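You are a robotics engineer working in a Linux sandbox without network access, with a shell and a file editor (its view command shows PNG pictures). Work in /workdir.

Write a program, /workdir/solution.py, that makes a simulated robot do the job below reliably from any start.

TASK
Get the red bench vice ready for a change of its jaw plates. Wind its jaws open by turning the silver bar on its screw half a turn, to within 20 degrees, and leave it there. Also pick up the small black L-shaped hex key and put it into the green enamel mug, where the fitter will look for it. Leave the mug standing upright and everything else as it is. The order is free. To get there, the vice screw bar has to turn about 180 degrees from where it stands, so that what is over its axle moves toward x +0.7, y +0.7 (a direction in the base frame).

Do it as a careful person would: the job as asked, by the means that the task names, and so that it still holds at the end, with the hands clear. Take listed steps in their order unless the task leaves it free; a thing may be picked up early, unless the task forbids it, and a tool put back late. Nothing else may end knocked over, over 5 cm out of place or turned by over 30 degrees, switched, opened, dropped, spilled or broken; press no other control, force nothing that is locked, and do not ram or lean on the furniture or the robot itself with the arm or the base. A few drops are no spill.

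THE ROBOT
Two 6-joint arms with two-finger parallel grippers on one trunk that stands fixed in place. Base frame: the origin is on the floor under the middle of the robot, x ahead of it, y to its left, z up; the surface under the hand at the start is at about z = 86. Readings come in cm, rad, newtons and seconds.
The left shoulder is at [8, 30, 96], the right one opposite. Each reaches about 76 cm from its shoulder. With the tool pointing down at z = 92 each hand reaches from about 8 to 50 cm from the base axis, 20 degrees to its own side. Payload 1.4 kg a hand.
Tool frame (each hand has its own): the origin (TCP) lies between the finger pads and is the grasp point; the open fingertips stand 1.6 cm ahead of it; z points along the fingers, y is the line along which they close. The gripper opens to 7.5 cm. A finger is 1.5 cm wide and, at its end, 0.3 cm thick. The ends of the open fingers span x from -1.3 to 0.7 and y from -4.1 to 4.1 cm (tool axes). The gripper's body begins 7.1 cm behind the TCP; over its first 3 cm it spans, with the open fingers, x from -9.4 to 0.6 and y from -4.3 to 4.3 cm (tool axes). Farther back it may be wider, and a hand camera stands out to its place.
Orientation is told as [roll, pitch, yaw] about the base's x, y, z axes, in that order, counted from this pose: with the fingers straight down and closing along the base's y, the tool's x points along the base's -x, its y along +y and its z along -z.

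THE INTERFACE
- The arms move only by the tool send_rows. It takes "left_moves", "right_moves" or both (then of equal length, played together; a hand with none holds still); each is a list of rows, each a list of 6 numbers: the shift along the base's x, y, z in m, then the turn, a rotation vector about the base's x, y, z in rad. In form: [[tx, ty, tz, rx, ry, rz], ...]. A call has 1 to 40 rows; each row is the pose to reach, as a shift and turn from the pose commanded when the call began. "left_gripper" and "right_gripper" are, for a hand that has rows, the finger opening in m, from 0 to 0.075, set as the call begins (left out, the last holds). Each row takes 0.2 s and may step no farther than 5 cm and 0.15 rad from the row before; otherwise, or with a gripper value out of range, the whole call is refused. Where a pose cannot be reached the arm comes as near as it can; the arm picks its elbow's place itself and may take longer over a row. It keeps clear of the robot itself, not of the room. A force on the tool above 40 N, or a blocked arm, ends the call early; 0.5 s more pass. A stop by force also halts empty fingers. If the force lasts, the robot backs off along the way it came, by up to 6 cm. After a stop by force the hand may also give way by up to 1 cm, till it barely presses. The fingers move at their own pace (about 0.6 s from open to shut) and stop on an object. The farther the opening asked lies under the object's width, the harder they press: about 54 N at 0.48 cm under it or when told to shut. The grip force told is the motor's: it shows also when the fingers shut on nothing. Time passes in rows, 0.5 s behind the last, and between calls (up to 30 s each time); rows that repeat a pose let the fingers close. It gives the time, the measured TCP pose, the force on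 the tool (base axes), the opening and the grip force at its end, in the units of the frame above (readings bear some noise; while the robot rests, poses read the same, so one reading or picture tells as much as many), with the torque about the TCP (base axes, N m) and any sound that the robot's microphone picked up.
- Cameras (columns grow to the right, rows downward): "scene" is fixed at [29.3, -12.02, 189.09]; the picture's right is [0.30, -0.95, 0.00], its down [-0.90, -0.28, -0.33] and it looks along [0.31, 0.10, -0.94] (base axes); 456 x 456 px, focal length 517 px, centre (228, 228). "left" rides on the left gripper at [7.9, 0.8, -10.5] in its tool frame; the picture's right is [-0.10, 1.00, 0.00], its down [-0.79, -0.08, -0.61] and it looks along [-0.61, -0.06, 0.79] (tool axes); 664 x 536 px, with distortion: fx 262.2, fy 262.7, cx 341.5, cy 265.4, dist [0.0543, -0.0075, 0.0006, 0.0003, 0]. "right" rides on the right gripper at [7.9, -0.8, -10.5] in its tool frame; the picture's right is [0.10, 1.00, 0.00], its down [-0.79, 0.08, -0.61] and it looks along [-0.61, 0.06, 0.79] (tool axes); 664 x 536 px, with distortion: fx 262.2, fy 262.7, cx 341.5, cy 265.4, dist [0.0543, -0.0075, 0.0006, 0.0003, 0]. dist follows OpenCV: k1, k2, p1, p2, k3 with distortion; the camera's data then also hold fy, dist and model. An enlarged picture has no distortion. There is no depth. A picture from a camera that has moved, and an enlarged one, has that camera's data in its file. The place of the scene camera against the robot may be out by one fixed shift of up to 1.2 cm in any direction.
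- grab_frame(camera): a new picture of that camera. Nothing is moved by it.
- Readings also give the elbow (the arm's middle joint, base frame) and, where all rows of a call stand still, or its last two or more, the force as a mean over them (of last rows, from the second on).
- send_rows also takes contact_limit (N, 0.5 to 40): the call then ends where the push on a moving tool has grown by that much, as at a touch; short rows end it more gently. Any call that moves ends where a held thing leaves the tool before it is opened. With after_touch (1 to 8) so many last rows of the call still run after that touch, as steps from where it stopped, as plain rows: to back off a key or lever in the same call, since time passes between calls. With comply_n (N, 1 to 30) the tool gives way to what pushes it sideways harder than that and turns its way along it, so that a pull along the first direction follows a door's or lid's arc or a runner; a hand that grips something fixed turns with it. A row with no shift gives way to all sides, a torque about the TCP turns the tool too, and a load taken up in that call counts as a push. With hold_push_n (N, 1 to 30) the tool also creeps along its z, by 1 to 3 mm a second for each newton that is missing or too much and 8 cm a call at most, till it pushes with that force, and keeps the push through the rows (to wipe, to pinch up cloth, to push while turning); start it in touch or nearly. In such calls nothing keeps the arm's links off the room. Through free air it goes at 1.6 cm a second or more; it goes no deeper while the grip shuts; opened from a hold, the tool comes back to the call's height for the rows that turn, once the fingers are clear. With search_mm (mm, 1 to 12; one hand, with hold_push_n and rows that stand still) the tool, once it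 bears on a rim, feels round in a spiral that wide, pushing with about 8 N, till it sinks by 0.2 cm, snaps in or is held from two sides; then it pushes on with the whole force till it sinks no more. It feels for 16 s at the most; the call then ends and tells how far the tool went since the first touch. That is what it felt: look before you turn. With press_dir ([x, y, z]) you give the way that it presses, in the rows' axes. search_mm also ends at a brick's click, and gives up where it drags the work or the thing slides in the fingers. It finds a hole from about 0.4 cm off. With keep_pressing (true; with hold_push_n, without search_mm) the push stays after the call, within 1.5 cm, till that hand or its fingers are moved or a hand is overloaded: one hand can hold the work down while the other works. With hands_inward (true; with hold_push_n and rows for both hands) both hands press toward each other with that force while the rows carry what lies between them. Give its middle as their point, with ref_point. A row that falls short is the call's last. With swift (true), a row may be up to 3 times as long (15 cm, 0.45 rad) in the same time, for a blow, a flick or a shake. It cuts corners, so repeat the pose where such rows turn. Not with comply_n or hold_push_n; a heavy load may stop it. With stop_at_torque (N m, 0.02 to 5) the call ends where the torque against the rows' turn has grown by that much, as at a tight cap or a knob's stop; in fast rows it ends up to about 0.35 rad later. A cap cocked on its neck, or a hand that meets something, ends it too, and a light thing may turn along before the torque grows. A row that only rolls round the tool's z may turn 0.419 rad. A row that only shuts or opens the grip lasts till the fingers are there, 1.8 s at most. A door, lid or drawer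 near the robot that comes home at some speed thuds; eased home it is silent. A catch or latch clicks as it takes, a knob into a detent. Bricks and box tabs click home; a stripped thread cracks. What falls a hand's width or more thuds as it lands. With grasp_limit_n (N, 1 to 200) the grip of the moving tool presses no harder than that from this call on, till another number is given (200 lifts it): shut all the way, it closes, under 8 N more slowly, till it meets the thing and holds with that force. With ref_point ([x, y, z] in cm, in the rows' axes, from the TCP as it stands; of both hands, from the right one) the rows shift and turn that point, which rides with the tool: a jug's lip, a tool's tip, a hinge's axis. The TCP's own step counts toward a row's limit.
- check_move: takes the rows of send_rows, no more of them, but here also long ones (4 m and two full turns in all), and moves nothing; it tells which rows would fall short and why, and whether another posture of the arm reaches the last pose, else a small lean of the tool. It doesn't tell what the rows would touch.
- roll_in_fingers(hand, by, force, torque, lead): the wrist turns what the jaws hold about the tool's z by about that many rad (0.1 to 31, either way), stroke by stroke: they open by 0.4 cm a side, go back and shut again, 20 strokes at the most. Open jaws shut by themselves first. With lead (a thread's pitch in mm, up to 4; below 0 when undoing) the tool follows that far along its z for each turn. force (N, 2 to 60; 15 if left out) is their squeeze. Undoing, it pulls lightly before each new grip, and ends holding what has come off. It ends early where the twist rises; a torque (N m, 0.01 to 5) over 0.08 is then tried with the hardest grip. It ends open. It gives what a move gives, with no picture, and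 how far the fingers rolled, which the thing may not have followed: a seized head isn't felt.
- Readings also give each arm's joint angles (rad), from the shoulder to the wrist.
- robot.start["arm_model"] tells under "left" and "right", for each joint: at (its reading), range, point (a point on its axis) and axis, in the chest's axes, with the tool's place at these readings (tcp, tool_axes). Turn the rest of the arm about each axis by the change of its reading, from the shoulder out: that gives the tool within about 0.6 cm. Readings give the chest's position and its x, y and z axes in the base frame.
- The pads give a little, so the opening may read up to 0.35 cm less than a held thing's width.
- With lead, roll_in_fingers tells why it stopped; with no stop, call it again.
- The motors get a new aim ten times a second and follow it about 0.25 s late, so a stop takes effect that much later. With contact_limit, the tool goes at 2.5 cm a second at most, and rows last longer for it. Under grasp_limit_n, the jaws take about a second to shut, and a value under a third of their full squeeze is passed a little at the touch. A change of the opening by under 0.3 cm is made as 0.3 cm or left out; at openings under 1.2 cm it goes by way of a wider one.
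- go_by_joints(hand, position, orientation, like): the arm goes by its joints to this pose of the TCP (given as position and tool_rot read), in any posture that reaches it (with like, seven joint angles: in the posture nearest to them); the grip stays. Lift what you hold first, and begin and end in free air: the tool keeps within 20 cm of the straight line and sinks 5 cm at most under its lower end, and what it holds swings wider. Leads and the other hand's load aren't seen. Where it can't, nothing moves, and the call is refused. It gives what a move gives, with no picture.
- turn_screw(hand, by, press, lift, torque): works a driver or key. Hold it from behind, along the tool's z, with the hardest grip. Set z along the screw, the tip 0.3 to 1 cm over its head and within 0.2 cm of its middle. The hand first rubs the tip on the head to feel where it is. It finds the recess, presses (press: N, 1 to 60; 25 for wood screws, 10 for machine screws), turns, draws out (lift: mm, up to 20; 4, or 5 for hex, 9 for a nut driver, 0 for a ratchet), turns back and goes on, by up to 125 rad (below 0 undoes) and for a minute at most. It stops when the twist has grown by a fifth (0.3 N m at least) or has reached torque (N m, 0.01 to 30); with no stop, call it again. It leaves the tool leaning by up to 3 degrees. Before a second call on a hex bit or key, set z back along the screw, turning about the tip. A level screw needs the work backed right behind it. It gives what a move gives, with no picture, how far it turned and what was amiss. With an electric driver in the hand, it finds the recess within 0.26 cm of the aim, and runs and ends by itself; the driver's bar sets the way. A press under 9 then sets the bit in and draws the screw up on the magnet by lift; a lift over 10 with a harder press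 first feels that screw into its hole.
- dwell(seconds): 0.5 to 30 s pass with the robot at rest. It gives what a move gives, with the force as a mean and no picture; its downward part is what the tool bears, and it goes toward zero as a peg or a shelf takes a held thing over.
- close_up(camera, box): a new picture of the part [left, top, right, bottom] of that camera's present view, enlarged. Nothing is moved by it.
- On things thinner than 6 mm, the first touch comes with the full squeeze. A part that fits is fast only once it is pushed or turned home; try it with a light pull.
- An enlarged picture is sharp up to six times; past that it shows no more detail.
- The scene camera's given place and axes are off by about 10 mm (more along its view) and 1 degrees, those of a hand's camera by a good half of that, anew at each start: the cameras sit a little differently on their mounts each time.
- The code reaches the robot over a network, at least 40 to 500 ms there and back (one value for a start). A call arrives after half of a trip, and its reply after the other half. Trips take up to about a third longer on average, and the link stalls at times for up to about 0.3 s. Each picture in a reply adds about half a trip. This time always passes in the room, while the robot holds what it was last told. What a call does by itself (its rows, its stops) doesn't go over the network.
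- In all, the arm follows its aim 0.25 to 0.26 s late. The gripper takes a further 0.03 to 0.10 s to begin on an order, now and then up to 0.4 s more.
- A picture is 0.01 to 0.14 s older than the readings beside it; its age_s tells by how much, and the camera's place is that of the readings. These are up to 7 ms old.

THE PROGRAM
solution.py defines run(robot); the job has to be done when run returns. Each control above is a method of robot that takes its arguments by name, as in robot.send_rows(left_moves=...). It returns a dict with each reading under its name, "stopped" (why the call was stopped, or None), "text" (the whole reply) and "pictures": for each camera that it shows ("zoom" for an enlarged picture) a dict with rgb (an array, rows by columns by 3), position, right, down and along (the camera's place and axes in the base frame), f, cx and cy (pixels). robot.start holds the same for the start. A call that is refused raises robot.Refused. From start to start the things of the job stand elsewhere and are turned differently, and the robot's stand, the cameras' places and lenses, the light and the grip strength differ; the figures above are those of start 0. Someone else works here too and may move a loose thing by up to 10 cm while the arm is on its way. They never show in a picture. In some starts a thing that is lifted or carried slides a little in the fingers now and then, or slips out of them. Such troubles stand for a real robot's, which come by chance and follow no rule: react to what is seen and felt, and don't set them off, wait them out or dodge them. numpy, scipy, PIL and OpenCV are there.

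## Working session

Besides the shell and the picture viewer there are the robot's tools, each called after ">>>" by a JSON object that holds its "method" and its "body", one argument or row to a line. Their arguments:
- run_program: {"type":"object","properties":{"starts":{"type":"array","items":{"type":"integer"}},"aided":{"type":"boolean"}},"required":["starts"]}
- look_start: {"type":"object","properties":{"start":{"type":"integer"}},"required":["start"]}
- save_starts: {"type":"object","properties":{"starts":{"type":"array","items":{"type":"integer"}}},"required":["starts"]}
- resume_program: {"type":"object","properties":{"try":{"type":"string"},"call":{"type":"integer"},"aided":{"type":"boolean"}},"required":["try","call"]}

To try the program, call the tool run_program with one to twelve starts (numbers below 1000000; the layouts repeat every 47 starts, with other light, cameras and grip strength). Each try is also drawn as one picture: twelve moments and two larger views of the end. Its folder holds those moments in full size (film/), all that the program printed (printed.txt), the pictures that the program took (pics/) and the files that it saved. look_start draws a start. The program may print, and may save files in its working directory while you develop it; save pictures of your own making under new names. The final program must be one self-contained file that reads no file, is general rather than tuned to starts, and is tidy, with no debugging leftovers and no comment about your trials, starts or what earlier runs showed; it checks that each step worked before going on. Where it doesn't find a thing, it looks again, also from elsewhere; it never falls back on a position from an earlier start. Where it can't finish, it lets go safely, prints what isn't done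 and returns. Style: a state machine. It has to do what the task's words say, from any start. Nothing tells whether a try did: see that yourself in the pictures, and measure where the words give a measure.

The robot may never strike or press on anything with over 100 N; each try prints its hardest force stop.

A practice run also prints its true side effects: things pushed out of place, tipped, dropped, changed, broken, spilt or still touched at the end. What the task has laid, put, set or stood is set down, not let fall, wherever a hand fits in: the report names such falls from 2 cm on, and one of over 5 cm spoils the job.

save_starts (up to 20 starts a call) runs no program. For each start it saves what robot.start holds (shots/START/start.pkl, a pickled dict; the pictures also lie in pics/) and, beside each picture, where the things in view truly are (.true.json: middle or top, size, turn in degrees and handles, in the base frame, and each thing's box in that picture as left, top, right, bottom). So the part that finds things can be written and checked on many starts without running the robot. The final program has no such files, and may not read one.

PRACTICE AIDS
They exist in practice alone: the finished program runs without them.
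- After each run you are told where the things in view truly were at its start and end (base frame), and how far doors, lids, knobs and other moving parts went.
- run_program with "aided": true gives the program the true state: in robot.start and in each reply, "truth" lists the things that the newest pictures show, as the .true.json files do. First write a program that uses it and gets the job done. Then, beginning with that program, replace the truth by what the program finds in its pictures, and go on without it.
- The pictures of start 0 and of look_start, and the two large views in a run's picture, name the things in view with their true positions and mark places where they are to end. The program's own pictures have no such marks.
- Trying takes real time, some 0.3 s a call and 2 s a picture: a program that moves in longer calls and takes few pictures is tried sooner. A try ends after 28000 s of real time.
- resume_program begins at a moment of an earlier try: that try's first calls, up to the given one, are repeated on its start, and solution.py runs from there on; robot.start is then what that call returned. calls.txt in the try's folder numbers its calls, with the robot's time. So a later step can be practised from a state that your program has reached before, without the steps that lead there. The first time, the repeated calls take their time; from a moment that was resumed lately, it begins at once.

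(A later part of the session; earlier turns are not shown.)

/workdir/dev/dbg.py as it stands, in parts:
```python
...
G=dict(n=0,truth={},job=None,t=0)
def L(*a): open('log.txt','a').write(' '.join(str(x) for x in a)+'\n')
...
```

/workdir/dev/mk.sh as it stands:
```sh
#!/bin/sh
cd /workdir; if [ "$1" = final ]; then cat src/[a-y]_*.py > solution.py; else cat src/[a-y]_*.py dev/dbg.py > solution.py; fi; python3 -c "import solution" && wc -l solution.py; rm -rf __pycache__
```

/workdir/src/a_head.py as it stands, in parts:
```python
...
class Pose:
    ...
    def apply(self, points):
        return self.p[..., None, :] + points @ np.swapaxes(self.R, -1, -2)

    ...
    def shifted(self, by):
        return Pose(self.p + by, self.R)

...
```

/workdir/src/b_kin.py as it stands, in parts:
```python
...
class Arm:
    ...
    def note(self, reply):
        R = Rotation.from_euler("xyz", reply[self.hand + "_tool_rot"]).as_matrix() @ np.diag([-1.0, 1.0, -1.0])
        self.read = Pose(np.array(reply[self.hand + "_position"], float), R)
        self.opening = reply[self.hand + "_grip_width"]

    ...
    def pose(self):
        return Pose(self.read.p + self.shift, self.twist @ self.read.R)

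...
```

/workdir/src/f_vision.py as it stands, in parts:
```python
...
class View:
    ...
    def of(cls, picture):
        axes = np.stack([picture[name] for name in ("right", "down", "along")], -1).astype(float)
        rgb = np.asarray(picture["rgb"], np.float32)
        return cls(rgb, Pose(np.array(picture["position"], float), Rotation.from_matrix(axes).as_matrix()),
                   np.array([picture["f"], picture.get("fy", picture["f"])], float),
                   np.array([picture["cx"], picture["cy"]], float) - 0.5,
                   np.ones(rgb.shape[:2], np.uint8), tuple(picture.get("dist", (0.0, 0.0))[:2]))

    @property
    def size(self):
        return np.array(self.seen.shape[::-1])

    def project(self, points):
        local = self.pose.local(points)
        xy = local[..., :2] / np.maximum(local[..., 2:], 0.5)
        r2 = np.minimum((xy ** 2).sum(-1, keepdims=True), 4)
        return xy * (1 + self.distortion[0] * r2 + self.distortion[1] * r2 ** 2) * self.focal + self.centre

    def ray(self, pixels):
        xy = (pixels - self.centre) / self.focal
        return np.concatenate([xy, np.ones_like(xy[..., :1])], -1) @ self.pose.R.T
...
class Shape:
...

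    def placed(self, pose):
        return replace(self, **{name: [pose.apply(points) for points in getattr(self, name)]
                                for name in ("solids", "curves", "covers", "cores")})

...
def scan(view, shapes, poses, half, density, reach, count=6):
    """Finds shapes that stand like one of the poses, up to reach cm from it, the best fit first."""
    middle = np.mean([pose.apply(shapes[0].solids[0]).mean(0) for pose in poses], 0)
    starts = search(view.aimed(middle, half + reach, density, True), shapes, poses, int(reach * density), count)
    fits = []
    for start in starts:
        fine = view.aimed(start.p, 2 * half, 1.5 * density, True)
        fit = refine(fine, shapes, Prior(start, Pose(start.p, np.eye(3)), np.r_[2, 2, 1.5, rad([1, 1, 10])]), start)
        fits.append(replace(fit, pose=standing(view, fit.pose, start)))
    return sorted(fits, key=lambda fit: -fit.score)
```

```bash
cd /workdir && cat src/h_scene.py dev/dbg.py dev/aid.py dev/S.py dev/lay.py dev/tile.py
```

```text
# ------------------------------------------------------------------ finding the things from above


def on_bench(point, height=0.0, yaw=0.0):
    return Pose(np.array([point[0], point[1], BENCH_Z + height]), turn(2, yaw))


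def patches(view, mask, level, least):
    """The middles of the mask's patches that cover at least so many cm² on the level, the largest first."""
    _, _, stats, middles = cv2.connectedComponentsWithStats(mask.astype(np.uint8) * view.seen)
    areas = stats[1:, cv2.CC_STAT_AREA] * ((view.pose.p[2] - level) / view.focal[0]) ** 2
    return [view.at_level(middles[i + 1], level) for i in np.argsort(-areas) if areas[i] >= least]


def without(view, *things):
    """The view with some solids, each given with its pose, masked out."""
    view = replace(view, seen=view.seen.copy())
    for solids, pose in things:
        for solid in solids:
            view.hide(pose.apply(solid))
    return view


def bench_top(view, world, mug=True):
    """The view without the vice, the mug and what lies in front of the bench."""
    front = np.array(list(product((BENCH_EDGE, -70), (-70, 70), (-BAR_HEIGHT,))))
    things = [([front] + [solid + 0.8 * np.sign(solid - solid.mean(0)) for solid in VICE.solids], world.vice)]
    if mug and world.mug is not None:
        things.append(([rod((0, 0, 0), (0, 0, MUG_HEIGHT), MUG_OUTER + 0.3, 24)], on_bench(world.mug)))
    return without(view, *things)


def best_of(fits, least):
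    return max((fit for fit in fits if fit.score > least), key=lambda fit: fit.score, default=None)


def find_vice(view):
    red = cv2.morphologyEx((redness(view.rgb) > 0.5).astype(np.uint8), cv2.MORPH_CLOSE, np.ones((13, 13)))
    fits = []
    for middle in patches(view, red, BENCH_Z + BAR_HEIGHT, 60)[:3]:
        poses = [on_bench(middle - 10 * turn(2, yaw)[:, 0], BAR_HEIGHT, yaw) for yaw in rad(np.arange(0, 360, 6))]
        fits += scan(view, [VICE, BAR, HUB], poses, 14, 3.5, 6, 4)
    return best_of(fits, 0.42)


def leaf_green(rgb):
    """The mug's green, which is yellower than that of the bench's frame."""
    return (greenness(rgb) > 0.5) & (rgb[..., 0] + 4 > rgb[..., 2])


def find_mug(view):
    fits = []
    for middle in patches(view, leaf_green(view.rgb), BENCH_Z + MUG_HEIGHT / 2, 0.6)[:4]:
        fits += scan(view, [MUG_BODY, MUG_RIM], [on_bench(middle)], 7, 4, 8, 3)
    return best_of([fit for fit in fits if fit.quality[1] > 0.55], 0.3)


def find_handle(view, mug):
    """The direction of the green that stands out from the mug's body, if there is any."""
    view = without(view, ([rod((0, 0, 0), (0, 0, MUG_HEIGHT), MUG_OUTER + 0.35, 24)], on_bench(mug)))
    spots = view.at_level(np.argwhere(leaf_green(view.rgb) & (view.seen > 0))[:, ::-1], BENCH_Z + 5) - mug
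    spots = spots[np.linalg.norm(spots[:, :2], axis=1) < MUG_HANDLE + 1.5]
    if len(spots) * ((view.pose.p[2] - BENCH_Z) / view.focal[0]) ** 2 < 0.4:
        return None
    return np.arctan2(*np.median(spots, 0)[1::-1])


def bench_colour(view, world):
    spots = world.vice.apply(np.stack(grid(np.arange(9, 45), np.arange(-45, 12), [-BAR_HEIGHT]), -1))
    pixels = view.project(spots)
    x, y = np.round(pixels[view.shows(pixels)]).astype(int).T
    return np.median(view.rgb[y, x], 0)


def find_disc(view, world):
    middle = world.vice.p + 20 * world.vice.R[:, 0]
    return best_of(scan(view, [DISC], [on_bench(middle, DISC_HEIGHT)], 4, 4, 42, 3), 0.5)


def find_clutter(view, world):
    """Boxes round the other things on the bench: light or red patches with bare bench about them."""
    if world.disc is not None:
        view = without(view, ([rod((0, 0, -DISC_HEIGHT), (0, 0, 0), DISC_RADIUS + 0.6)], on_bench(world.disc, DISC_HEIGHT)))
    if world.handle is not None:
        view = without(view, ([MUG_EAR], on_bench(world.mug, 0, world.handle)))
    bench = bench_colour(view, world)
    tint = np.log(cv2.blur(view.rgb, (3, 3)) + 12) - np.log(bench + 12)
    bare = (np.ptp(tint, axis=-1) < 0.13) & (tint.mean(-1) < 0.3)
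    light = ((view.rgb.mean(-1) > 1.45 * bench.mean()) | (redness(view.rgb) > 0.3)).astype(np.uint8) * view.seen
    light = cv2.morphologyEx(cv2.morphologyEx(light, cv2.MORPH_OPEN, np.ones((2, 2))), cv2.MORPH_CLOSE, np.ones((9, 9)))
    count, labels = cv2.connectedComponents(light)
    boxes = []
    for patch in (labels == i for i in range(1, count)):
        away = ndimage.distance_transform_edt(~patch)
        spots = view.at_level(np.argwhere(patch)[:, ::-1], BENCH_Z)
        middle, size, angle = cv2.minAreaRect(spots[:, :2].astype(np.float32))
        about = bare[(away > 4) & (away < 14) & (view.seen > 0)]
        depth = world.vice.local(on_bench(middle).p)[0] - BENCH_EDGE
        if 0.9 < min(size) and max(size) < 40 and depth > 3 and about.sum() > 0.85 * len(about):
            height = 1.8 if redness(view.rgb[patch]).mean() > 0.3 else 6.0      # cloth is red and low
            boxes.append((on_bench(middle, 0, rad(angle)), np.r_[np.maximum(np.array(size) / 2, 1.8), height]))
    return boxes


def at_rest(world, key):
    """The key as it comes to rest at its place: on the bench, on the disc, or on both."""
    face = 1.0 if key.R[2, 2] > 0 else -1.0
    outline = np.vstack([np.linspace(a, b, 2 + int(np.linalg.norm(b - a) / 0.3)) for a, b in zip(KEY_LINE, KEY_LINE[1:])])
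    floor = np.full(len(outline), BENCH_Z + KEY_RADIUS)
    if world.disc is not None:
        floor += DISC_HEIGHT * (np.linalg.norm((key.apply(outline) - world.disc)[:, :2], axis=1) < DISC_RADIUS)
    rows = np.c_[np.ones(len(outline)), outline[:, :2]]
    z, rise_x, rise_y = linprog(rows.mean(0), -rows, -floor, bounds=[(None, None), (-0.5, 0.5), (-0.5, 0.5)]).x
    pitch = -np.arcsin(rise_x)
    roll = np.arcsin(rise_y / np.cos(pitch))
    return Pose(np.r_[key.p[:2], z], turn(2, key.yaw) @ turn(1, pitch) @ turn(0, roll if face > 0 else np.pi - roll))


def find_key(view, world, middle, reach):
    """Looks for the key lying on the bench or the disc, within reach of the middle."""
    if world.disc is not None:
        top = view.mask(ring(world.disc, UP, DISC_RADIUS - 0.25))
        body = view.mask(rod(world.disc, world.disc - DISC_HEIGHT * UP, DISC_RADIUS + 0.15, 24))
        view = replace(view, seen=view.seen & (top | ~body))
    yaw, roll = grid(rad(np.arange(0, 360, 5)), rad([0, -25, 180, 205]))
    poses = [Pose(on_bench(middle, KEY_RADIUS).p - R @ KEY_MIDDLE, R) for R in turn(2, yaw) @ turn(0, roll)]
    fits = scan(view, [KEY], poses, 6, 8, reach, 16)
    for keep in (8, 4, 2):
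        fits = [fit for fit in fits if world.vice.local(fit.pose.apply(KEY_POINTS[[3, -1]]))[:, 0].min() > BENCH_EDGE - 1]
        fits = [scan(view, [KEY], [standing(view, fit.pose, at_rest(world, fit.pose))], 6, 12, 0.6, 1)[0]
                for fit in sorted(fits, key=lambda fit: -fit.score)[:keep]]
    return best_of(fits, 0.0)


def key_in_mug(view, mug):
    """How clearly a straight dark rod shows through the mug's mouth, away from the dark edge of its floor."""
    mouth, wall, floor = (view.mask(ring(mug + z * UP, UP, MUG_INNER - inset))
                          for z, inset in ((MUG_HEIGHT, 0.2), (0.7, 0.1), (0.7, 0.7)))
    view = replace(view, seen=view.seen & mouth & (floor | ~wall))
    middle = view.at_level(view.project(mug + MUG_HEIGHT * UP), BENCH_Z + 4)
    poses = [Pose(middle, turn(2, yaw)) for yaw in rad(np.arange(0, 180, 6))]
    return scan(view, [KEY_PIECE], poses, 3, 10, 3.5)[0].score


def find_bar(view, vice, expected):
    """The bar's angle, within a quarter turn of the one expected."""
    middle = vice.p
    poses = [vice @ Pose(np.zeros(3), turn(0, -angle)) for angle in expected + rad(np.arange(-88, 90, 4))]
    starts = search(view.aimed(middle, 13, 6), [BAR, HUB], poses, 3, 4)
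    fine = view.aimed(middle, 13, 10)
    spread = np.r_[0.3, 0.3, 0.3, rad([8, 1, 1])]
    fit = best_of([refine(fine, [BAR, HUB], Prior(start, start, spread), start) for start in starts], 0.25)
    if fit is None:
        raise Trouble("the bar does not show")
    return -spin_of(vice.R.T @ fit.pose.R @ turn(0, expected))[0] + expected


# ---- development hooks (not part of the final program)
import pickle,time
np.set_printoptions(precision=2,suppress=True,linewidth=200)
G=dict(n=0,truth={},job=None,t=0)
def L(*a): open('log.txt','a').write(' '.join(str(x) for x in a)+'\n')
class Spy:
    def __init__(s,r):
        s.r=r;s.start=r.start;s.Refused=r.Refused;s.see(r.start);s.calls=0
    def see(s,rep):
        for t in rep.get('truth') or []:G['truth'][t['name']]=t
        G['t']=rep['t'];G['reply']=rep
    def __getattr__(s,n):
        def f(**k):
            rep=getattr(s.r,n)(**k);s.see(rep);s.calls+=1
            if n=='send_rows':
                h='left' if 'left_moves' in k else 'right';a=G['job'].arms[h]
                open('moves.txt','a').write('%d t%.0f %s rows %d last %s pos %s F %s w %.2f %s\n'%(s.calls,rep['t'],h[0],len(k[h+'_moves']),np.array(k[h+'_moves'][-1][:3])*100,np.array(rep[h+'_position']),np.array(rep[h+'_force']),rep[h+'_grip_width'],rep['stopped'] or ''))
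            return rep
        return f
def save(view,shapes,pose,tag,before=None):
    G['n']+=1
    im=np.ascontiguousarray(np.clip(view.rgb[...,::-1]*np.where(view.seen>0,1,.7)[...,None],0,255).astype('u1'))
    for p,col in((before,(255,0,255)),(pose,(0,255,255))):
        if p is not None:
            for s in shapes:
                for x,y in view.project(p.apply(s.edges(view,p,6)[0])): cv2.circle(im,(int(round(x)),int(round(y))),1 if p is pose else 0,col,-1)
    for c,t in(((0,0,0),3),((0,255,255),1)):cv2.putText(im,'%d %s'%(G['n'],tag),(3,18),0,.6,c,t)
    cv2.imwrite('o%03d.jpg'%G['n'],im);return G['n']
def plain(x):
    if isinstance(x,(Pose,View,Prior,Shape,World)):return (type(x).__name__,{k:(v.astype('u1') if k=='rgb' else plain(v)) for k,v in vars(x).items()})
    if isinstance(x,(list,tuple)):return [plain(v) for v in x]
    return x
_locate=locate
def locate(view,shapes,prior,*a):
    f=_locate(view,shapes,prior,*a);n=save(view,shapes,f.pose,'%s %s'%(f.quality,f.share),prior.pose);o=prior.offset(f.pose)
    pickle.dump(plain([view,shapes,prior,*a]),open('o%03d.pkl'%n,'wb'))
    L('   fit',n,sys._getframe(1).f_code.co_name,'q',f.quality,'sh',f.share,'s %.2f'%f.score,'d',o[:3],np.degrees(o[3:]).round(1),'prior %.1f'%prior.spread[0]);return f
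import sys
_fk=find_key
def find_key(view,world,middle,reach):
    f=_fk(view,world,middle,reach);n=save(view,[KEY],f and f.pose,'key %.2f'%(f.score if f else 0));pickle.dump(plain([view,world,middle,reach]),open('o%03d.pkl'%n,'wb'))
    L('   findkey',n,reach,f and '%.2f %s yaw %.0f'%(f.score,f.pose.p,np.degrees(f.pose.yaw)));return f
_km=key_in_mug
def key_in_mug(view,mug):
    s=_km(view,mug);L('   inmug',save(view,[MUG_RIM],on_bench(mug),'mug %.2f'%s),'%.2f'%s,mug);return s
_fb=find_bar
def find_bar(view,vice,e):
    a=_fb(view,vice,e);L('   bar',save(view,[BAR],vice@Pose(np.zeros(3),turn(0,-a)),'bar'),'exp %.0f got %.1f'%(np.degrees(e),np.degrees(a)),'true',G['truth'].get('vice screw bar',{}).get('now'));return a
_step=Job.step
def step(self,state):
    G['job']=self;L(state.name,'t%.0f'%G['t'],'call',self.robot.calls);t=time.process_time();r=_step(self,state)
    g=self.grasp
    if state.name=='APPROACH_KEY' and g:L('   grasp',g.hand,'at',g.held.local(g.pinch.p).round(1),'leg in tool',g.pinch.R[:,0],'y.z %.2f'%g.tool.R[2,1],'open %.1f bite %.2f cost %.1f'%(g.opening,g.bite,g.cost))
    if self.arm and state.name!='SURVEY':L('   arm',self.arm.hand[0],'shift',self.arm.shift,'twist',np.degrees(spin_of(self.arm.twist)).round(1),'scene',self.cameras.scene_shift,'w %.2f'%self.arm.opening,'cpu %.0f'%(time.process_time()-t))
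    pickle.dump(plain(self.world),open('world%03d.pkl'%self.robot.calls,'wb'))
    return r
Job.step=step
_pl=Job.placing
def pl(self):
    p=_pl(self);L('   placing lift %.1f cost %.1f'%(p.lift,p.cost));return p
Job.placing=pl
_print=print
def print(*a):_print(*a);L('!!',*a)
def run(robot): Job(Spy(robot)).run()
import pickle
LOG=[]
def truth_key(k):
    K=turn(2,rad(k['yaw']));c=np.array(k['centre']);h=np.array(k['handles'][0]);d=K.T@(h-c)
    if d[0]>0:K=turn(2,rad(k['yaw']+180));d=K.T@(h-c)
    return Pose(h+K@[5.47,0,0],K@turn(0,np.arctan2(-d[2],-d[1]) if abs(d[2])>.15 else (0 if d[1]<0 else np.pi)))
def truth_world(T):
    T={t['name']:t for t in T};w=World()
    b=T['vice screw bar'];w.vice=Pose(np.array(b['centre']),turn(2,np.arctan2(-b['axis'][1],-b['axis'][0])))
    if 'mug' in T:
        w.mug=np.array(T['mug']['top'])-[0,0,.4];w.handle=rad(T['mug']['yaw'])
    if 'hardness sample' in T: w.disc=np.array(T['hardness sample']['centre'])+[0,0,.7]
    if 'hex key' in T:
        w.key=truth_key(T['hex key'])
    w.clutter=[(on_bench(w.vice.p+w.vice.R[:,0]*34.6),np.array([2,2,5.]))]
    return w
def snap(robot,arm,cam,box=None,tag=''):
    r=robot.grab_frame(camera=cam) if box is None else robot.close_up(camera=cam,box=[int(b) for b in box])
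    pic=r['pictures'][cam if box is None else 'zoom']
    LOG.append(dict(tag=tag,cam=cam,pic=pic,truth=r.get('truth'),tool=(arm.pose.p,arm.pose.R),opening=arm.opening,hand=arm.hand))
    pickle.dump(LOG,open('log.pkl','wb'))
    return r
def tr(r,n):
    return next((t for t in r.get('truth') or [] if t['name']==n),{})
def park(robot,arms):
    for a in arms.values():
        a.send([a.told.shifted(UP*10)]);a.sweep(np.linspace(a.q,PARKED,20))
np.set_printoptions(precision=2,suppress=True,linewidth=200)
MOVES=[]
_note=Arm.note
_send=Arm.send
def _logged(self,poses,opening=None,**o):
    before=(self.told.p,self.told.R);ok=_send(self,poses,opening,**o)
    MOVES.append(dict(hand=self.hand,before=before,told=(self.told.p,self.told.R),pose=(self.pose.p,self.pose.R),q=self.reply[self.hand+'_joint angles'],force=np.array(self.reply[self.hand+'_force']),ok=ok,n=len(poses),t=self.reply['t'],last=(poses[-2].p,poses[-2].R) if len(poses)>1 else before))
    pickle.dump(MOVES,open('moves.pkl','wb'))
    return ok
Arm.send=_logged
def px(pic,P):
    d=np.array(P)-pic['position'];w=d@pic['along']
    return np.array([d@pic['right']/w*pic['f']+pic['cx'],d@pic['down']/w*pic['f']+pic['cy']])
def zoom_at(robot,a,cam,pic,P,half,tag):
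    H,W=pic['rgb'].shape[:2];hw=half*W/H;c=px(pic,P);c=np.clip(c,[hw+1,half+1],[W-hw-1,H-half-1])
    return snap(robot,a,cam,[c[0]-hw,c[1]-half,c[0]+hw,c[1]+half],tag)
def show(r,tag=''):
    k=tr(r,'hex key');print(' ',tag,k.get('centre'),k.get('yaw'),k.get('foot_top_z'),tr(r,'mug').get('top'))
def draw(view,shapes,pose,scale=1,im=None,col=(0,255,255)):
    if im is None: im=cv2.resize(np.clip(view.rgb[...,::-1]*np.where(view.seen>0,1,.6)[...,None],0,255).astype('u1'),None,fx=scale,fy=scale,interpolation=cv2.INTER_CUBIC)
    for s in shapes:
        P,n=s.edges(view,pose,5/scale)
        for x,y in (view.project(pose.apply(P))+.5)*scale-.5: cv2.circle(im,(int(round(x)),int(round(y))),1,col,-1)
    return im
def label(im,t,row=0):
    cv2.putText(im,t,(3,14+16*row),0,.45,(0,0,0),3);cv2.putText(im,t,(3,14+16*row),0,.45,(0,255,255),1);return im
def entries(pat,tags):
    import glob
    for f in sorted(sum((glob.glob('/workdir/runs/%s/log.pkl'%p) for p in pat.split(',')),[])):
        L=pickle.load(open(f,'rb'));T=[]
        for e in L[::-1]:T+=e['truth'] or []
        for n,e in enumerate(L):
            if e['tag'] in tags.split(','):
                e['name']=f.split('/')[-2].replace('_start','/')+':%d'%n;e['world']=truth_world(T+(e['truth'] or []));yield e
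import glob,sys
sys.path.insert(0,'/workdir/dev')
for f in sorted(glob.glob('/workdir/src/[a-y]_*.py'))+['/workdir/dev/aid.py']:
    exec(compile(open(f).read(),f,'exec'))
import json,numpy as np,os
def layout(i):
    T={}
    for j in (i%47,i%47+47,i%47+94):
        if not os.path.exists(f'/workdir/shots/{j}'):continue
        for c in ['scene','left','right']:
            for t in json.load(open(f'/workdir/shots/{j}/pics/000_{c}.true.json'))['things']: T.setdefault(t['name'],t)
    return T
import sys,cv2,numpy as np
def tile(files,out,cols,H=None):
    ims=[cv2.imread(f) if isinstance(f,str) else f for f in files]
    if H: ims=[cv2.resize(i,(int(i.shape[1]*H/i.shape[0]),H),interpolation=cv2.INTER_AREA if H<i.shape[0] else cv2.INTER_CUBIC) for i in ims]
    h=max(i.shape[0] for i in ims); w=max(i.shape[1] for i in ims)
    ims=[cv2.copyMakeBorder(i,0,h-i.shape[0],0,w-i.shape[1],0) for i in ims]
    for i,f in zip(ims,files):
        if isinstance(f,str): cv2.putText(i,f.split('/')[-1][:-4],(4,14),0,0.45,(0,255,255),1)
    while len(ims)%cols: ims.append(ims[0]*0)
    cv2.imwrite(out,np.vstack([np.hstack(ims[i:i+cols]) for i in range(0,len(ims),cols)]))
if __name__=='__main__':
    tile(sys.argv[4:],sys.argv[1],int(sys.argv[2]),int(sys.argv[3]) or None)
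```

```bash
cd /workdir && dev/mk.sh
```

```text
1672 solution.py
```

>>> {"method": "run_program", "body": {
  "starts": [0],
  "aided": true
}}

```text
start 0: the program crashed; ended at 6 s after 4 calls; force stops 0; side effects: none; picture: runs/014_start0/film.png
truly, at the start (base frame, cm): vice screw bar middle [68.6, 9.2, 90.6], turned to 0.0 degrees (shut 0.0, open 200.0); hex key middle [60.7, -12.5, 87.0], turned -51.0 degrees; mug top [77.1, -24.7, 86.4], turned 30.0 degrees; shop rag middle [61.9, -36.4, 86.3], its own corners [[52.0, -38.5, 86.1], [52.5, -38.9, 86.3], [52.6, -38.6, 86.4], [52.6, -38.0, 86.6]], 27% lying open; hardness sample middle [60.6, -12.5, 86.7], turned -45.0 degrees; drills drawer middle [72.0, -22.5, 73.1], slid to 0.0 (shut 0.0, open 41.6); enamel mug middle [78.4, -24.0, 90.0], turned 30.0 degrees; vice jaw middle [73.9, 3.9, 93.0], slid to 0.0 (shut 0.0, open 8.0); clamps drawer middle [26.0, -68.4, 73.1], slid to 0.0 (shut 0.0, open 41.6)
truly, at the end (base frame, cm): vice screw bar middle [68.6, 9.2, 90.6], turned to 0.0 degrees (shut 0.0, open 200.0); hex key middle [60.7, -12.5, 87.0], turned -51.0 degrees; mug top [77.1, -24.7, 86.4], turned 30.0 degrees; shop rag middle [61.9, -36.4, 86.3], its own corners [[52.0, -38.5, 86.1], [52.5, -38.9, 86.3], [52.6, -38.6, 86.4], [52.6, -38.0, 86.6]], 27% lying open; hardness sample middle [60.6, -12.5, 86.7], turned -45.0 degrees; drills drawer middle [72.0, -22.5, 73.1], slid to 0.0 (shut 0.0, open 41.6); enamel mug middle [78.4, -24.0, 90.0], turned 30.0 degrees; clamps drawer middle [26.0, -68.4, 73.1], slid to 0.0 (shut 0.0, open 41.6)
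truly, parts that move: vice screw bar turns from 0 (shut) to 200 (open) degrees: 0 at the start, 0 to 0 on the way, 0 at the end; drills drawer slides from 0 (shut) to 416 (open) mm: 0 at the start, 0 to 0 on the way, 0 at the end; vice jaw slides from 0 (shut) to 80 (open) mm: 0 at the start, 0 to 0 on the way, 0 at the end; clamps drawer slides from 0 (shut) to 416 (open) mm: 0 at the start, 0 to 0 on the way, 0 at the end
Traceback (most recent call last):
  File "solution.py", line 1672, in run
    def run(robot): Job(Spy(robot)).run()
                    ~~~~~~~~~~~~~~~~~~~^^
  File "solution.py", line 1263, in run
    state = self.step(state)
  File "solution.py", line 1659, in step
    G['job']=self;L(state.name,'t%.0f'%G['t'],'call',self.robot.calls);t=time.process_time();r=_step(self,state)
                                                                                               ~~~~~^^^^^^^^^^^^
  File "solution.py", line 1270, in step
    return getattr(self, state.name.lower())()
           ~~~~~~~~~~~~~~~~~~~~~~~~~~~~~~~~~^^
  File "solution.py", line 1462, in prepare
    if self.cameras.calibrate(arm):
       ~~~~~~~~~~~~~~~~~~~~~~^^^^^
  File "solution.py", line 1213, in calibrate
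    view = without(replace(self.mounts[arm.hand], rgb=self.picture(arm)), ([GRIPPER_BODY], ORIGIN))
                                                      ~~~~~~~~~~~~^^^^^
  File "solution.py", line 1198, in picture
    reply = self.robot.grab_frame(camera=arm.hand)
  File "solution.py", line 1622, in f
    rep=getattr(s.r,n)(**k);s.see(rep);s.calls+=1
                            ~~~~~^^^^^
  File "solution.py", line 1619, in see
    G['t']=rep['t'];G['reply']=rep
           ~~~^^^^^
KeyError: 't'
```

```bash
cd /workdir && ls runs/014_start0 runs/014_start0/pics; cat runs/014_start0/calls.txt | cut -c1-600; cat runs/014_start0/moves.txt; cat runs/014_start0/pics/*004*.json
```

```text
runs/014_start0:
calls.txt
film
film.png
log.txt
moves.txt
pics
printed.txt
solution.py

runs/014_start0/pics:
000_left.json
000_left.png
000_right.json
000_right.png
000_scene.json
000_scene.png
005_left.json
005_left.png
1 1.6 s send_rows
2 4.9 s send_rows
3 6.2 s send_rows
4 6.3 s grab_frame
1 t2 l rows 5 last [ 0.07 -0.   10.27] pos [39.68 30.06 98.74] F [-4.4  0.1 -1.4] w 7.49 
2 t5 l rows 13 last [11.15 -0.05 25.32] pos [ 51.08  29.88 123.74] F [-0.3  0.  -0.9] w 7.49 
3 t6 l rows 4 last [-1.16 -0.01 10.22] pos [ 49.86  30.01 134.21] F [ 3.2 -1.   4.8] w 7.49 cat: 'runs/014_start0/pics/*004*.json': No such file or directory
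```

```bash
cd /workdir && python3 - <<'E'
import re
s=open('dev/dbg.py').read()
s=s.replace("G['t']=rep['t'];G['reply']=rep","G['t']=rep.get('t',G['t']);G['reply']=rep\n        if 't' not in rep and not G.get('k'):G['k']=1;L(list(rep),rep['text'])")
open('dev/dbg.py','w').write(s)
E
dev/mk.sh
```

```text
1673 solution.py
```

>>> {"method": "run_program", "body": {
  "starts": [0],
  "aided": true
}}

```text
start 0: the program crashed; ended at 6 s after 4 calls; force stops 0; side effects: none; picture: runs/015_start0/film.png
truly, at the start (base frame, cm): vice screw bar middle [68.6, 9.2, 90.6], turned to 0.0 degrees (shut 0.0, open 200.0); hex key middle [60.7, -12.5, 87.0], turned -51.0 degrees; mug top [77.1, -24.7, 86.4], turned 30.0 degrees; shop rag middle [61.9, -36.4, 86.3], its own corners [[52.0, -38.5, 86.1], [52.5, -38.9, 86.3], [52.6, -38.6, 86.4], [52.6, -38.0, 86.6]], 27% lying open; hardness sample middle [60.6, -12.5, 86.7], turned -45.0 degrees; drills drawer middle [72.0, -22.5, 73.1], slid to 0.0 (shut 0.0, open 41.6); enamel mug middle [78.4, -24.0, 90.0], turned 30.0 degrees; vice jaw middle [73.9, 3.9, 93.0], slid to 0.0 (shut 0.0, open 8.0); clamps drawer middle [26.0, -68.4, 73.1], slid to 0.0 (shut 0.0, open 41.6)
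truly, at the end (base frame, cm): vice screw bar middle [68.6, 9.2, 90.6], turned to 0.0 degrees (shut 0.0, open 200.0); hex key middle [60.7, -12.5, 87.0], turned -51.0 degrees; mug top [77.1, -24.7, 86.4], turned 30.0 degrees; shop rag middle [61.9, -36.4, 86.3], its own corners [[52.0, -38.5, 86.1], [52.5, -38.9, 86.3], [52.6, -38.6, 86.4], [52.6, -38.0, 86.6]], 27% lying open; hardness sample middle [60.6, -12.5, 86.7], turned -45.0 degrees; drills drawer middle [72.0, -22.5, 73.1], slid to 0.0 (shut 0.0, open 41.6); enamel mug middle [78.4, -24.0, 90.0], turned 30.0 degrees; clamps drawer middle [26.0, -68.4, 73.1], slid to 0.0 (shut 0.0, open 41.6)
truly, parts that move: vice screw bar turns from 0 (shut) to 200 (open) degrees: 0 at the start, 0 to 0 on the way, 0 at the end; drills drawer slides from 0 (shut) to 416 (open) mm: 0 at the start, 0 to 0 on the way, 0 at the end; vice jaw slides from 0 (shut) to 80 (open) mm: 0 at the start, 0 to 0 on the way, 0 at the end; clamps drawer slides from 0 (shut) to 416 (open) mm: 0 at the start, 0 to 0 on the way, 0 at the end
Traceback (most recent call last):
  File "solution.py", line 1673, in run
    def run(robot): Job(Spy(robot)).run()
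                    ~~~~~~~~~~~~~~~~~~~^^
  File "solution.py", line 1263, in run
    state = self.step(state)
  File "solution.py", line 1660, in step
    G['job']=self;L(state.name,'t%.0f'%G['t'],'call',self.robot.calls);t=time.process_time();r=_step(self,state)
                                                                                               ~~~~~^^^^^^^^^^^^
  File "solution.py", line 1270, in step
    return getattr(self, state.name.lower())()
           ~~~~~~~~~~~~~~~~~~~~~~~~~~~~~~~~~^^
  File "solution.py", line 1462, in prepare
    if self.cameras.calibrate(arm):
       ~~~~~~~~~~~~~~~~~~~~~~^^^^^
  File "solution.py", line 1213, in calibrate
    view = without(replace(self.mounts[arm.hand], rgb=self.picture(arm)), ([GRIPPER_BODY], ORIGIN))
                                                      ~~~~~~~~~~~~^^^^^
  File "solution.py", line 1199, in picture
    arm.note(reply)
    ~~~~~~~~^^^^^^^
  File "solution.py", line 199, in note
    R = Rotation.from_euler("xyz", reply[self.hand + "_tool_rot"]).as_matrix() @ np.diag([-1.0, 1.0, -1.0])
                                   ~~~~~^^^^^^^^^^^^^^^^^^^^^^^^^
KeyError: 'left_tool_rot'
```

```bash
cd /workdir && cat runs/015*/log.txt | cut -c1-900
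```

```text
PREPARE t0 call 0
['stopped', 'text', 'taken', 'truth', 'pictures'] taken
```

```bash
cd /workdir && python3 - <<'E'
s=open('src/i_cameras.py').read()
s=s.replace('''        reply = self.robot.grab_frame(camera=arm.hand)
        arm.note(reply)
        return np.asarray(reply["pictures"][arm.hand]["rgb"], np.float32)''','''        arm.note(self.robot.dwell(seconds=0.5))
        return np.asarray(self.robot.grab_frame(camera=arm.hand)["pictures"][arm.hand]["rgb"], np.float32)''')
open('src/i_cameras.py','w').write(s)
s=open('dev/dbg.py').read()
s=s.replace("\n        if 't' not in rep and not G.get('k'):G['k']=1;L(list(rep),rep['text'])","")
open('dev/dbg.py','w').write(s)
E
dev/mk.sh
```

```text
1671 solution.py
```

>>> {"method": "run_program", "body": {
  "starts": [0],
  "aided": true
}}

```text
start 0: the program crashed; ended at 74 s after 53 calls; force stops 0; side effects: hex key is still touched; picture: runs/016_start0/film.png
truly, at the start (base frame, cm): vice screw bar middle [68.6, 9.2, 90.6], turned to 0.0 degrees (shut 0.0, open 200.0); hex key middle [60.7, -12.5, 87.0], turned -51.0 degrees; mug top [77.1, -24.7, 86.4], turned 30.0 degrees; shop rag middle [61.9, -36.4, 86.3], its own corners [[52.0, -38.5, 86.1], [52.5, -38.9, 86.3], [52.6, -38.6, 86.4], [52.6, -38.0, 86.6]], 27% lying open; hardness sample middle [60.6, -12.5, 86.7], turned -45.0 degrees; drills drawer middle [72.0, -22.5, 73.1], slid to 0.0 (shut 0.0, open 41.6); enamel mug middle [78.4, -24.0, 90.0], turned 30.0 degrees; vice jaw middle [73.9, 3.9, 93.0], slid to 0.0 (shut 0.0, open 8.0); clamps drawer middle [26.0, -68.4, 73.1], slid to 0.0 (shut 0.0, open 41.6)
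truly, at the end (base frame, cm): vice screw bar middle [68.6, 9.2, 90.6], turned to 0.0 degrees (shut 0.0, open 200.0); hex key middle [69.0, -26.4, 100.5], turned 153.0 degrees; enamel mug middle [78.4, -24.0, 90.0], turned 30.0 degrees; shop rag middle [61.9, -36.4, 86.3], its own corners [[52.0, -38.5, 86.1], [52.5, -38.9, 86.3], [52.6, -38.6, 86.4], [52.6, -38.0, 86.6]], 27% lying open; hardness sample middle [60.6, -12.5, 86.7], turned -45.0 degrees; hardened punch middle [93.8, -16.1, 88.5], turned -45.0 degrees; vice jaw middle [73.9, 3.9, 93.0], slid to 0.0 (shut 0.0, open 8.0); drills drawer middle [72.0, -22.5, 73.1], slid to 0.0 (shut 0.0, open 41.6); hammer middle [83.8, -55.5, 87.6], turned -125.0 degrees
truly, parts that move: vice screw bar turns from 0 (shut) to 200 (open) degrees: 0 at the start, 0 to 0 on the way, 0 at the end; drills drawer slides from 0 (shut) to 416 (open) mm: 0 at the start, 0 to 0 on the way, 0 at the end; vice jaw slides from 0 (shut) to 80 (open) mm: 0 at the start, 0 to 0 on the way, 0 at the end; clamps drawer slides from 0 (shut) to 416 (open) mm: 0 at the start, 0 to 0 on the way, 0 at the end
Traceback (most recent call last):
  File "solution.py", line 1671, in run
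    def run(robot): Job(Spy(robot)).run()
                    ~~~~~~~~~~~~~~~~~~~^^
  File "solution.py", line 1262, in run
    state = self.step(state)
  File "solution.py", line 1658, in step
    G['job']=self;L(state.name,'t%.0f'%G['t'],'call',self.robot.calls);t=time.process_time();r=_step(self,state)
                                                                                               ~~~~~^^^^^^^^^^^^
  File "solution.py", line 1269, in step
    return getattr(self, state.name.lower())()
           ~~~~~~~~~~~~~~~~~~~~~~~~~~~~~~~~~^^
  File "solution.py", line 1511, in carry_key
    _, moved = self.look_at(self.arm, mug_target(self.world), self.placing().above)
               ~~~~~~~~~~~~^^^^^^^^^^^^^^^^^^^^^^^^^^^^^^^^^^^^^^^^^^^^^^^^^^^^^^^^
  File "solution.py", line 1351, in look_at
    view = self.sight(arm, target)
  File "solution.py", line 1332, in sight
    fit = locate(view, target.shapes, prior, middle, half, density, 3.2 * shift)
  File "solution.py", line 1642, in locate
    f=_locate(view,shapes,prior,*a);n=save(view,shapes,f.pose,'%s %s'%(f.quality,f.share),prior.pose);o=prior.offset(f.pose)
  File "solution.py", line 898, in locate
    starts = search(view.aimed(middle, half + reach, density), shapes, poses, int(reach * density), 6)
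  File "solution.py", line 799, in search
    found.append((value, pose.shifted(shift), view.project(pose.apply(shapes[0].solids[0][[0, -1]]) + shift)))
                                                                      ~~~~~~~~~~~~~~~~^^^
IndexError: list index out of range
```

```bash
cd /workdir && cat runs/016*/log.txt | cut -c1-300
```

```text
PREPARE t0 call 0
   fit 1 calibrate q [0.88] sh [0.5] s 0.61 d [0.17 0.21 0.24] [-0.1  0.2  0.3] prior 0.3
   fit 2 calibrate q [0.89] sh [0.44] s 0.58 d [-0.19  0.17 -0.66] [-0.3 -0.2 -0.2] prior 0.3
SURVEY t24 call 14
   inmug 3 0.38 [ 77.62 -26.03  86.  ]
   findkey 4 5 0.76 [ 62.82 -17.89  87.67] yaw -51
   findkey 5 2 0.75 [ 62.8  -17.89  87.67] yaw -51
APPROACH_KEY t24 call 19
   fit 6 sight q [0.74 0.85] sh [1. 1.] s 0.78 d [-0.48  0.86 -0.4 ] [-0.7  2.5  1. ] prior 2.0
   grasp right at [-8.1  0.  -0. ] leg in tool [0.97 0.   0.26] y.z -0.17 open 2.2 bite 0.80 cost 0.5
   arm r shift [0.   0.   0.41] twist [ 0.7 -2.5 -1. ] scene [-0.45  0.87  0.  ] w 2.18 cpu 2
APPROACH_KEY t37 call 23
   fit 7 sight q [0.72 0.87] sh [1. 1.] s 0.77 d [-0.19  0.16  0.31] [-0.1  0.6  0.1] prior 0.4
   grasp right at [-8.1  0.  -0. ] leg in tool [0.97 0.   0.26] y.z -0.17 open 2.2 bite 0.80 cost 0.5
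   arm r shift [0.  0.  0.1] twist [ 0.8 -3.1 -1.1] scene [-0.64  1.03  0.  ] w 2.18 cpu 4
GRASP_KEY t42 call 26
   fit 8 sight q [0.73 0.85] sh [1. 1.] s 0.78 d [-0.07  0.07  0.12] [-0.2  0.4  0.1] prior 0.4
   fit 9 sight q [0.75 0.86] sh [1. 1.] s 0.79 d [ 0.25 -0.14 -0.09] [-0.3  0.5 -0.3] prior 0.4
   fit 10 measure_hold q [0.88] sh [0.83] s 0.80 d [ 0.02 -0.01  0.06] [-1.   1.1  0.1] prior 0.6
   arm r shift [-0.18  0.07  0.06] twist [ 1.3 -4.  -1. ] scene [-0.64  1.03  0.  ] w 0.39 cpu 1
CARRY_KEY t66 call 49
   placing lift 0.4 cost 0.4
```

```bash
cd /workdir && python3 - <<'E'
s=open('src/f_vision.py').read()
s=s.replace('''            found.append((value, pose.shifted(shift), view.project(pose.apply(shapes[0].solids[0][[0, -1]]) + shift)))''','''            found.append((value, pose.shifted(shift), view.project(pose.apply(shapes[0].first_part[[0, -1]]) + shift)))''')
s=s.replace('''    def placed(self, pose):''','''    @property
    def first_part(self):
        return [*self.solids, *self.curves][0]

    def placed(self, pose):''')
s=s.replace("pose.apply(shapes[0].solids[0]).mean(0)","pose.apply(shapes[0].first_part).mean(0)")
open('src/f_vision.py','w').write(s)
E
dev/mk.sh
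```

```text
1675 solution.py
```

>>> {"method": "run_program", "body": {
  "starts": [0],
  "aided": true
}}

```text
start 0: the program ran to its end; ended at 159 s after 102 calls; force stops 0; side effects: none; picture: runs/017_start0/film.png
truly, at the start (base frame, cm): vice screw bar middle [68.6, 9.2, 90.6], turned to 0.0 degrees (shut 0.0, open 200.0); hex key middle [60.7, -12.5, 87.0], turned -51.0 degrees; mug top [77.1, -24.7, 86.4], turned 30.0 degrees; shop rag middle [61.9, -36.4, 86.3], its own corners [[52.0, -38.5, 86.1], [52.5, -38.9, 86.3], [52.6, -38.6, 86.4], [52.6, -38.0, 86.6]], 27% lying open; hardness sample middle [60.6, -12.5, 86.7], turned -45.0 degrees; drills drawer middle [72.0, -22.5, 73.1], slid to 0.0 (shut 0.0, open 41.6); enamel mug middle [78.4, -24.0, 90.0], turned 30.0 degrees; vice jaw middle [73.9, 3.9, 93.0], slid to 0.0 (shut 0.0, open 8.0); clamps drawer middle [26.0, -68.4, 73.1], slid to 0.0 (shut 0.0, open 41.6)
truly, at the end (base frame, cm): vice screw bar middle [68.4, 9.4, 90.6], turned to 172.9 degrees (shut 0.0, open 200.0); hex key middle [77.7, -25.0, 90.0], turned -140.0 degrees; mug top [77.1, -24.8, 86.4], turned 30.0 degrees; swarf-coated parallel middle [27.2, -52.7, 87.2], turned -139.0 degrees; swarf-coated parallel middle [32.2, -57.6, 87.2], turned -131.0 degrees; shop rag middle [61.9, -36.4, 86.3], its own corners [[52.0, -38.5, 86.1], [52.5, -38.9, 86.3], [52.6, -38.6, 86.4], [52.6, -38.0, 86.6]], 27% lying open; hardness sample middle [60.6, -12.6, 86.7], turned -44.0 degrees
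truly, parts that move: vice screw bar turns from 0 (shut) to 200 (open) degrees: 0 at the start, 0 to 172.9 on the way, 172.9 at the end; drills drawer slides from 0 (shut) to 416 (open) mm: 0 at the start, 0 to 0 on the way, 0 at the end; vice jaw slides from 0 (shut) to 80 (open) mm: 0 at the start, 0 to 2.9 on the way, 2.9 at the end; clamps drawer slides from 0 (shut) to 416 (open) mm: 0 at the start, 0 to 0 on the way, 0 at the end
Done: the key is in the mug and the bar has turned 175 degrees.
```

```bash
cd /workdir && cat runs/017*/log.txt | cut -c1-300 | tail -n +20
```

```text
   arm r shift [-0.42  0.32 -0.02] twist [ 0.7 -4.5 -0.7] scene [-0.67  0.99  0.  ] w 0.43 cpu 1
CARRY_KEY t68 call 52
   placing lift 0.4 cost 0.6
   fit 11 sight q [0.75 0.8 ] sh [1.   0.31] s 0.60 d [-0.84  1.38 -1.02] [ 0.4 -4.6  3.2] prior 1.0
   fit 12 measure_hold q [0.85] sh [0.8] s 0.76 d [-0.02  0.    0.06] [-0.2  0.6 -0. ] prior 0.6
   arm r shift [0.   0.   0.94] twist [ 0.1  0.  -4. ] scene [-1.09  2.09  0.  ] w 0.43 cpu 1
INSERT_KEY t77 call 58
   placing lift 0.4 cost 0.4
   fit 13 measure_hold q [0.91] sh [0.81] s 0.82 d [0.12 0.01 0.09] [ 0.4 -2.4  0.1] prior 0.6
   arm r shift [0.   0.   0.94] twist [ 0.1  0.  -4. ] scene [-1.09  2.09  0.  ] w 1.60 cpu 1
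SURVEY t92 call 68
   inmug 14 0.82 [ 76.53 -23.96  86.  ]
WATCH_BAR t96 call 71
   fit 15 sight q [0.61 0.36] sh [0.95 1.  ] s 0.53 d [-0.2  -0.93 -0.21] [-0.7 -0.8 -0.6] prior 1.0
   bar 16 exp 0 got -1.0 true 0.0
   arm l shift [0.   0.   0.21] twist [0.7 0.8 0.6] scene [-1.29  1.16  0.  ] w 0.00 cpu 1
PUSH_BAR t101 call 74
   arm l shift [0.   0.   0.21] twist [0.7 0.8 0.6] scene [-1.29  1.16  0.  ] w 0.00 cpu 0
WATCH_BAR t118 call 81
   fit 17 sight q [0.7  0.23] sh [0.93 1.  ] s 0.57 d [-0.05  0.04 -0.03] [-0.1 -0.1  0.1] prior 0.5
   bar 18 exp 76 got 76.4 true 77.0
   arm l shift [0.   0.   0.24] twist [0.8 0.8 0.5] scene [-1.34  1.2   0.  ] w 0.00 cpu 1
PUSH_BAR t123 call 84
   arm l shift [0.   0.   0.24] twist [0.8 0.8 0.5] scene [-1.34  1.2   0.  ] w 0.00 cpu 0
WATCH_BAR t148 call 97
   fit 19 sight q [0.58 0.32] sh [0.88 1.  ] s 0.48 d [-0.23 -0.26 -0.95] [ 0.7 -0.9  3.5] prior 1.0
   bar 20 exp 177 got 174.4 true 172.9
   arm l shift [0.   0.   1.19] twist [ 0.1  1.7 -3. ] scene [-1.59  0.94  0.  ] w 0.00 cpu 1
FINISH t153 call 100
!! Done: the key is in the mug and the bar has turned 175 degrees.
   arm l shift [0.   0.   1.19] twist [ 0.1  1.7 -3. ] scene [-1.59  0.94  0.  ] w 0.00 cpu 0
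```

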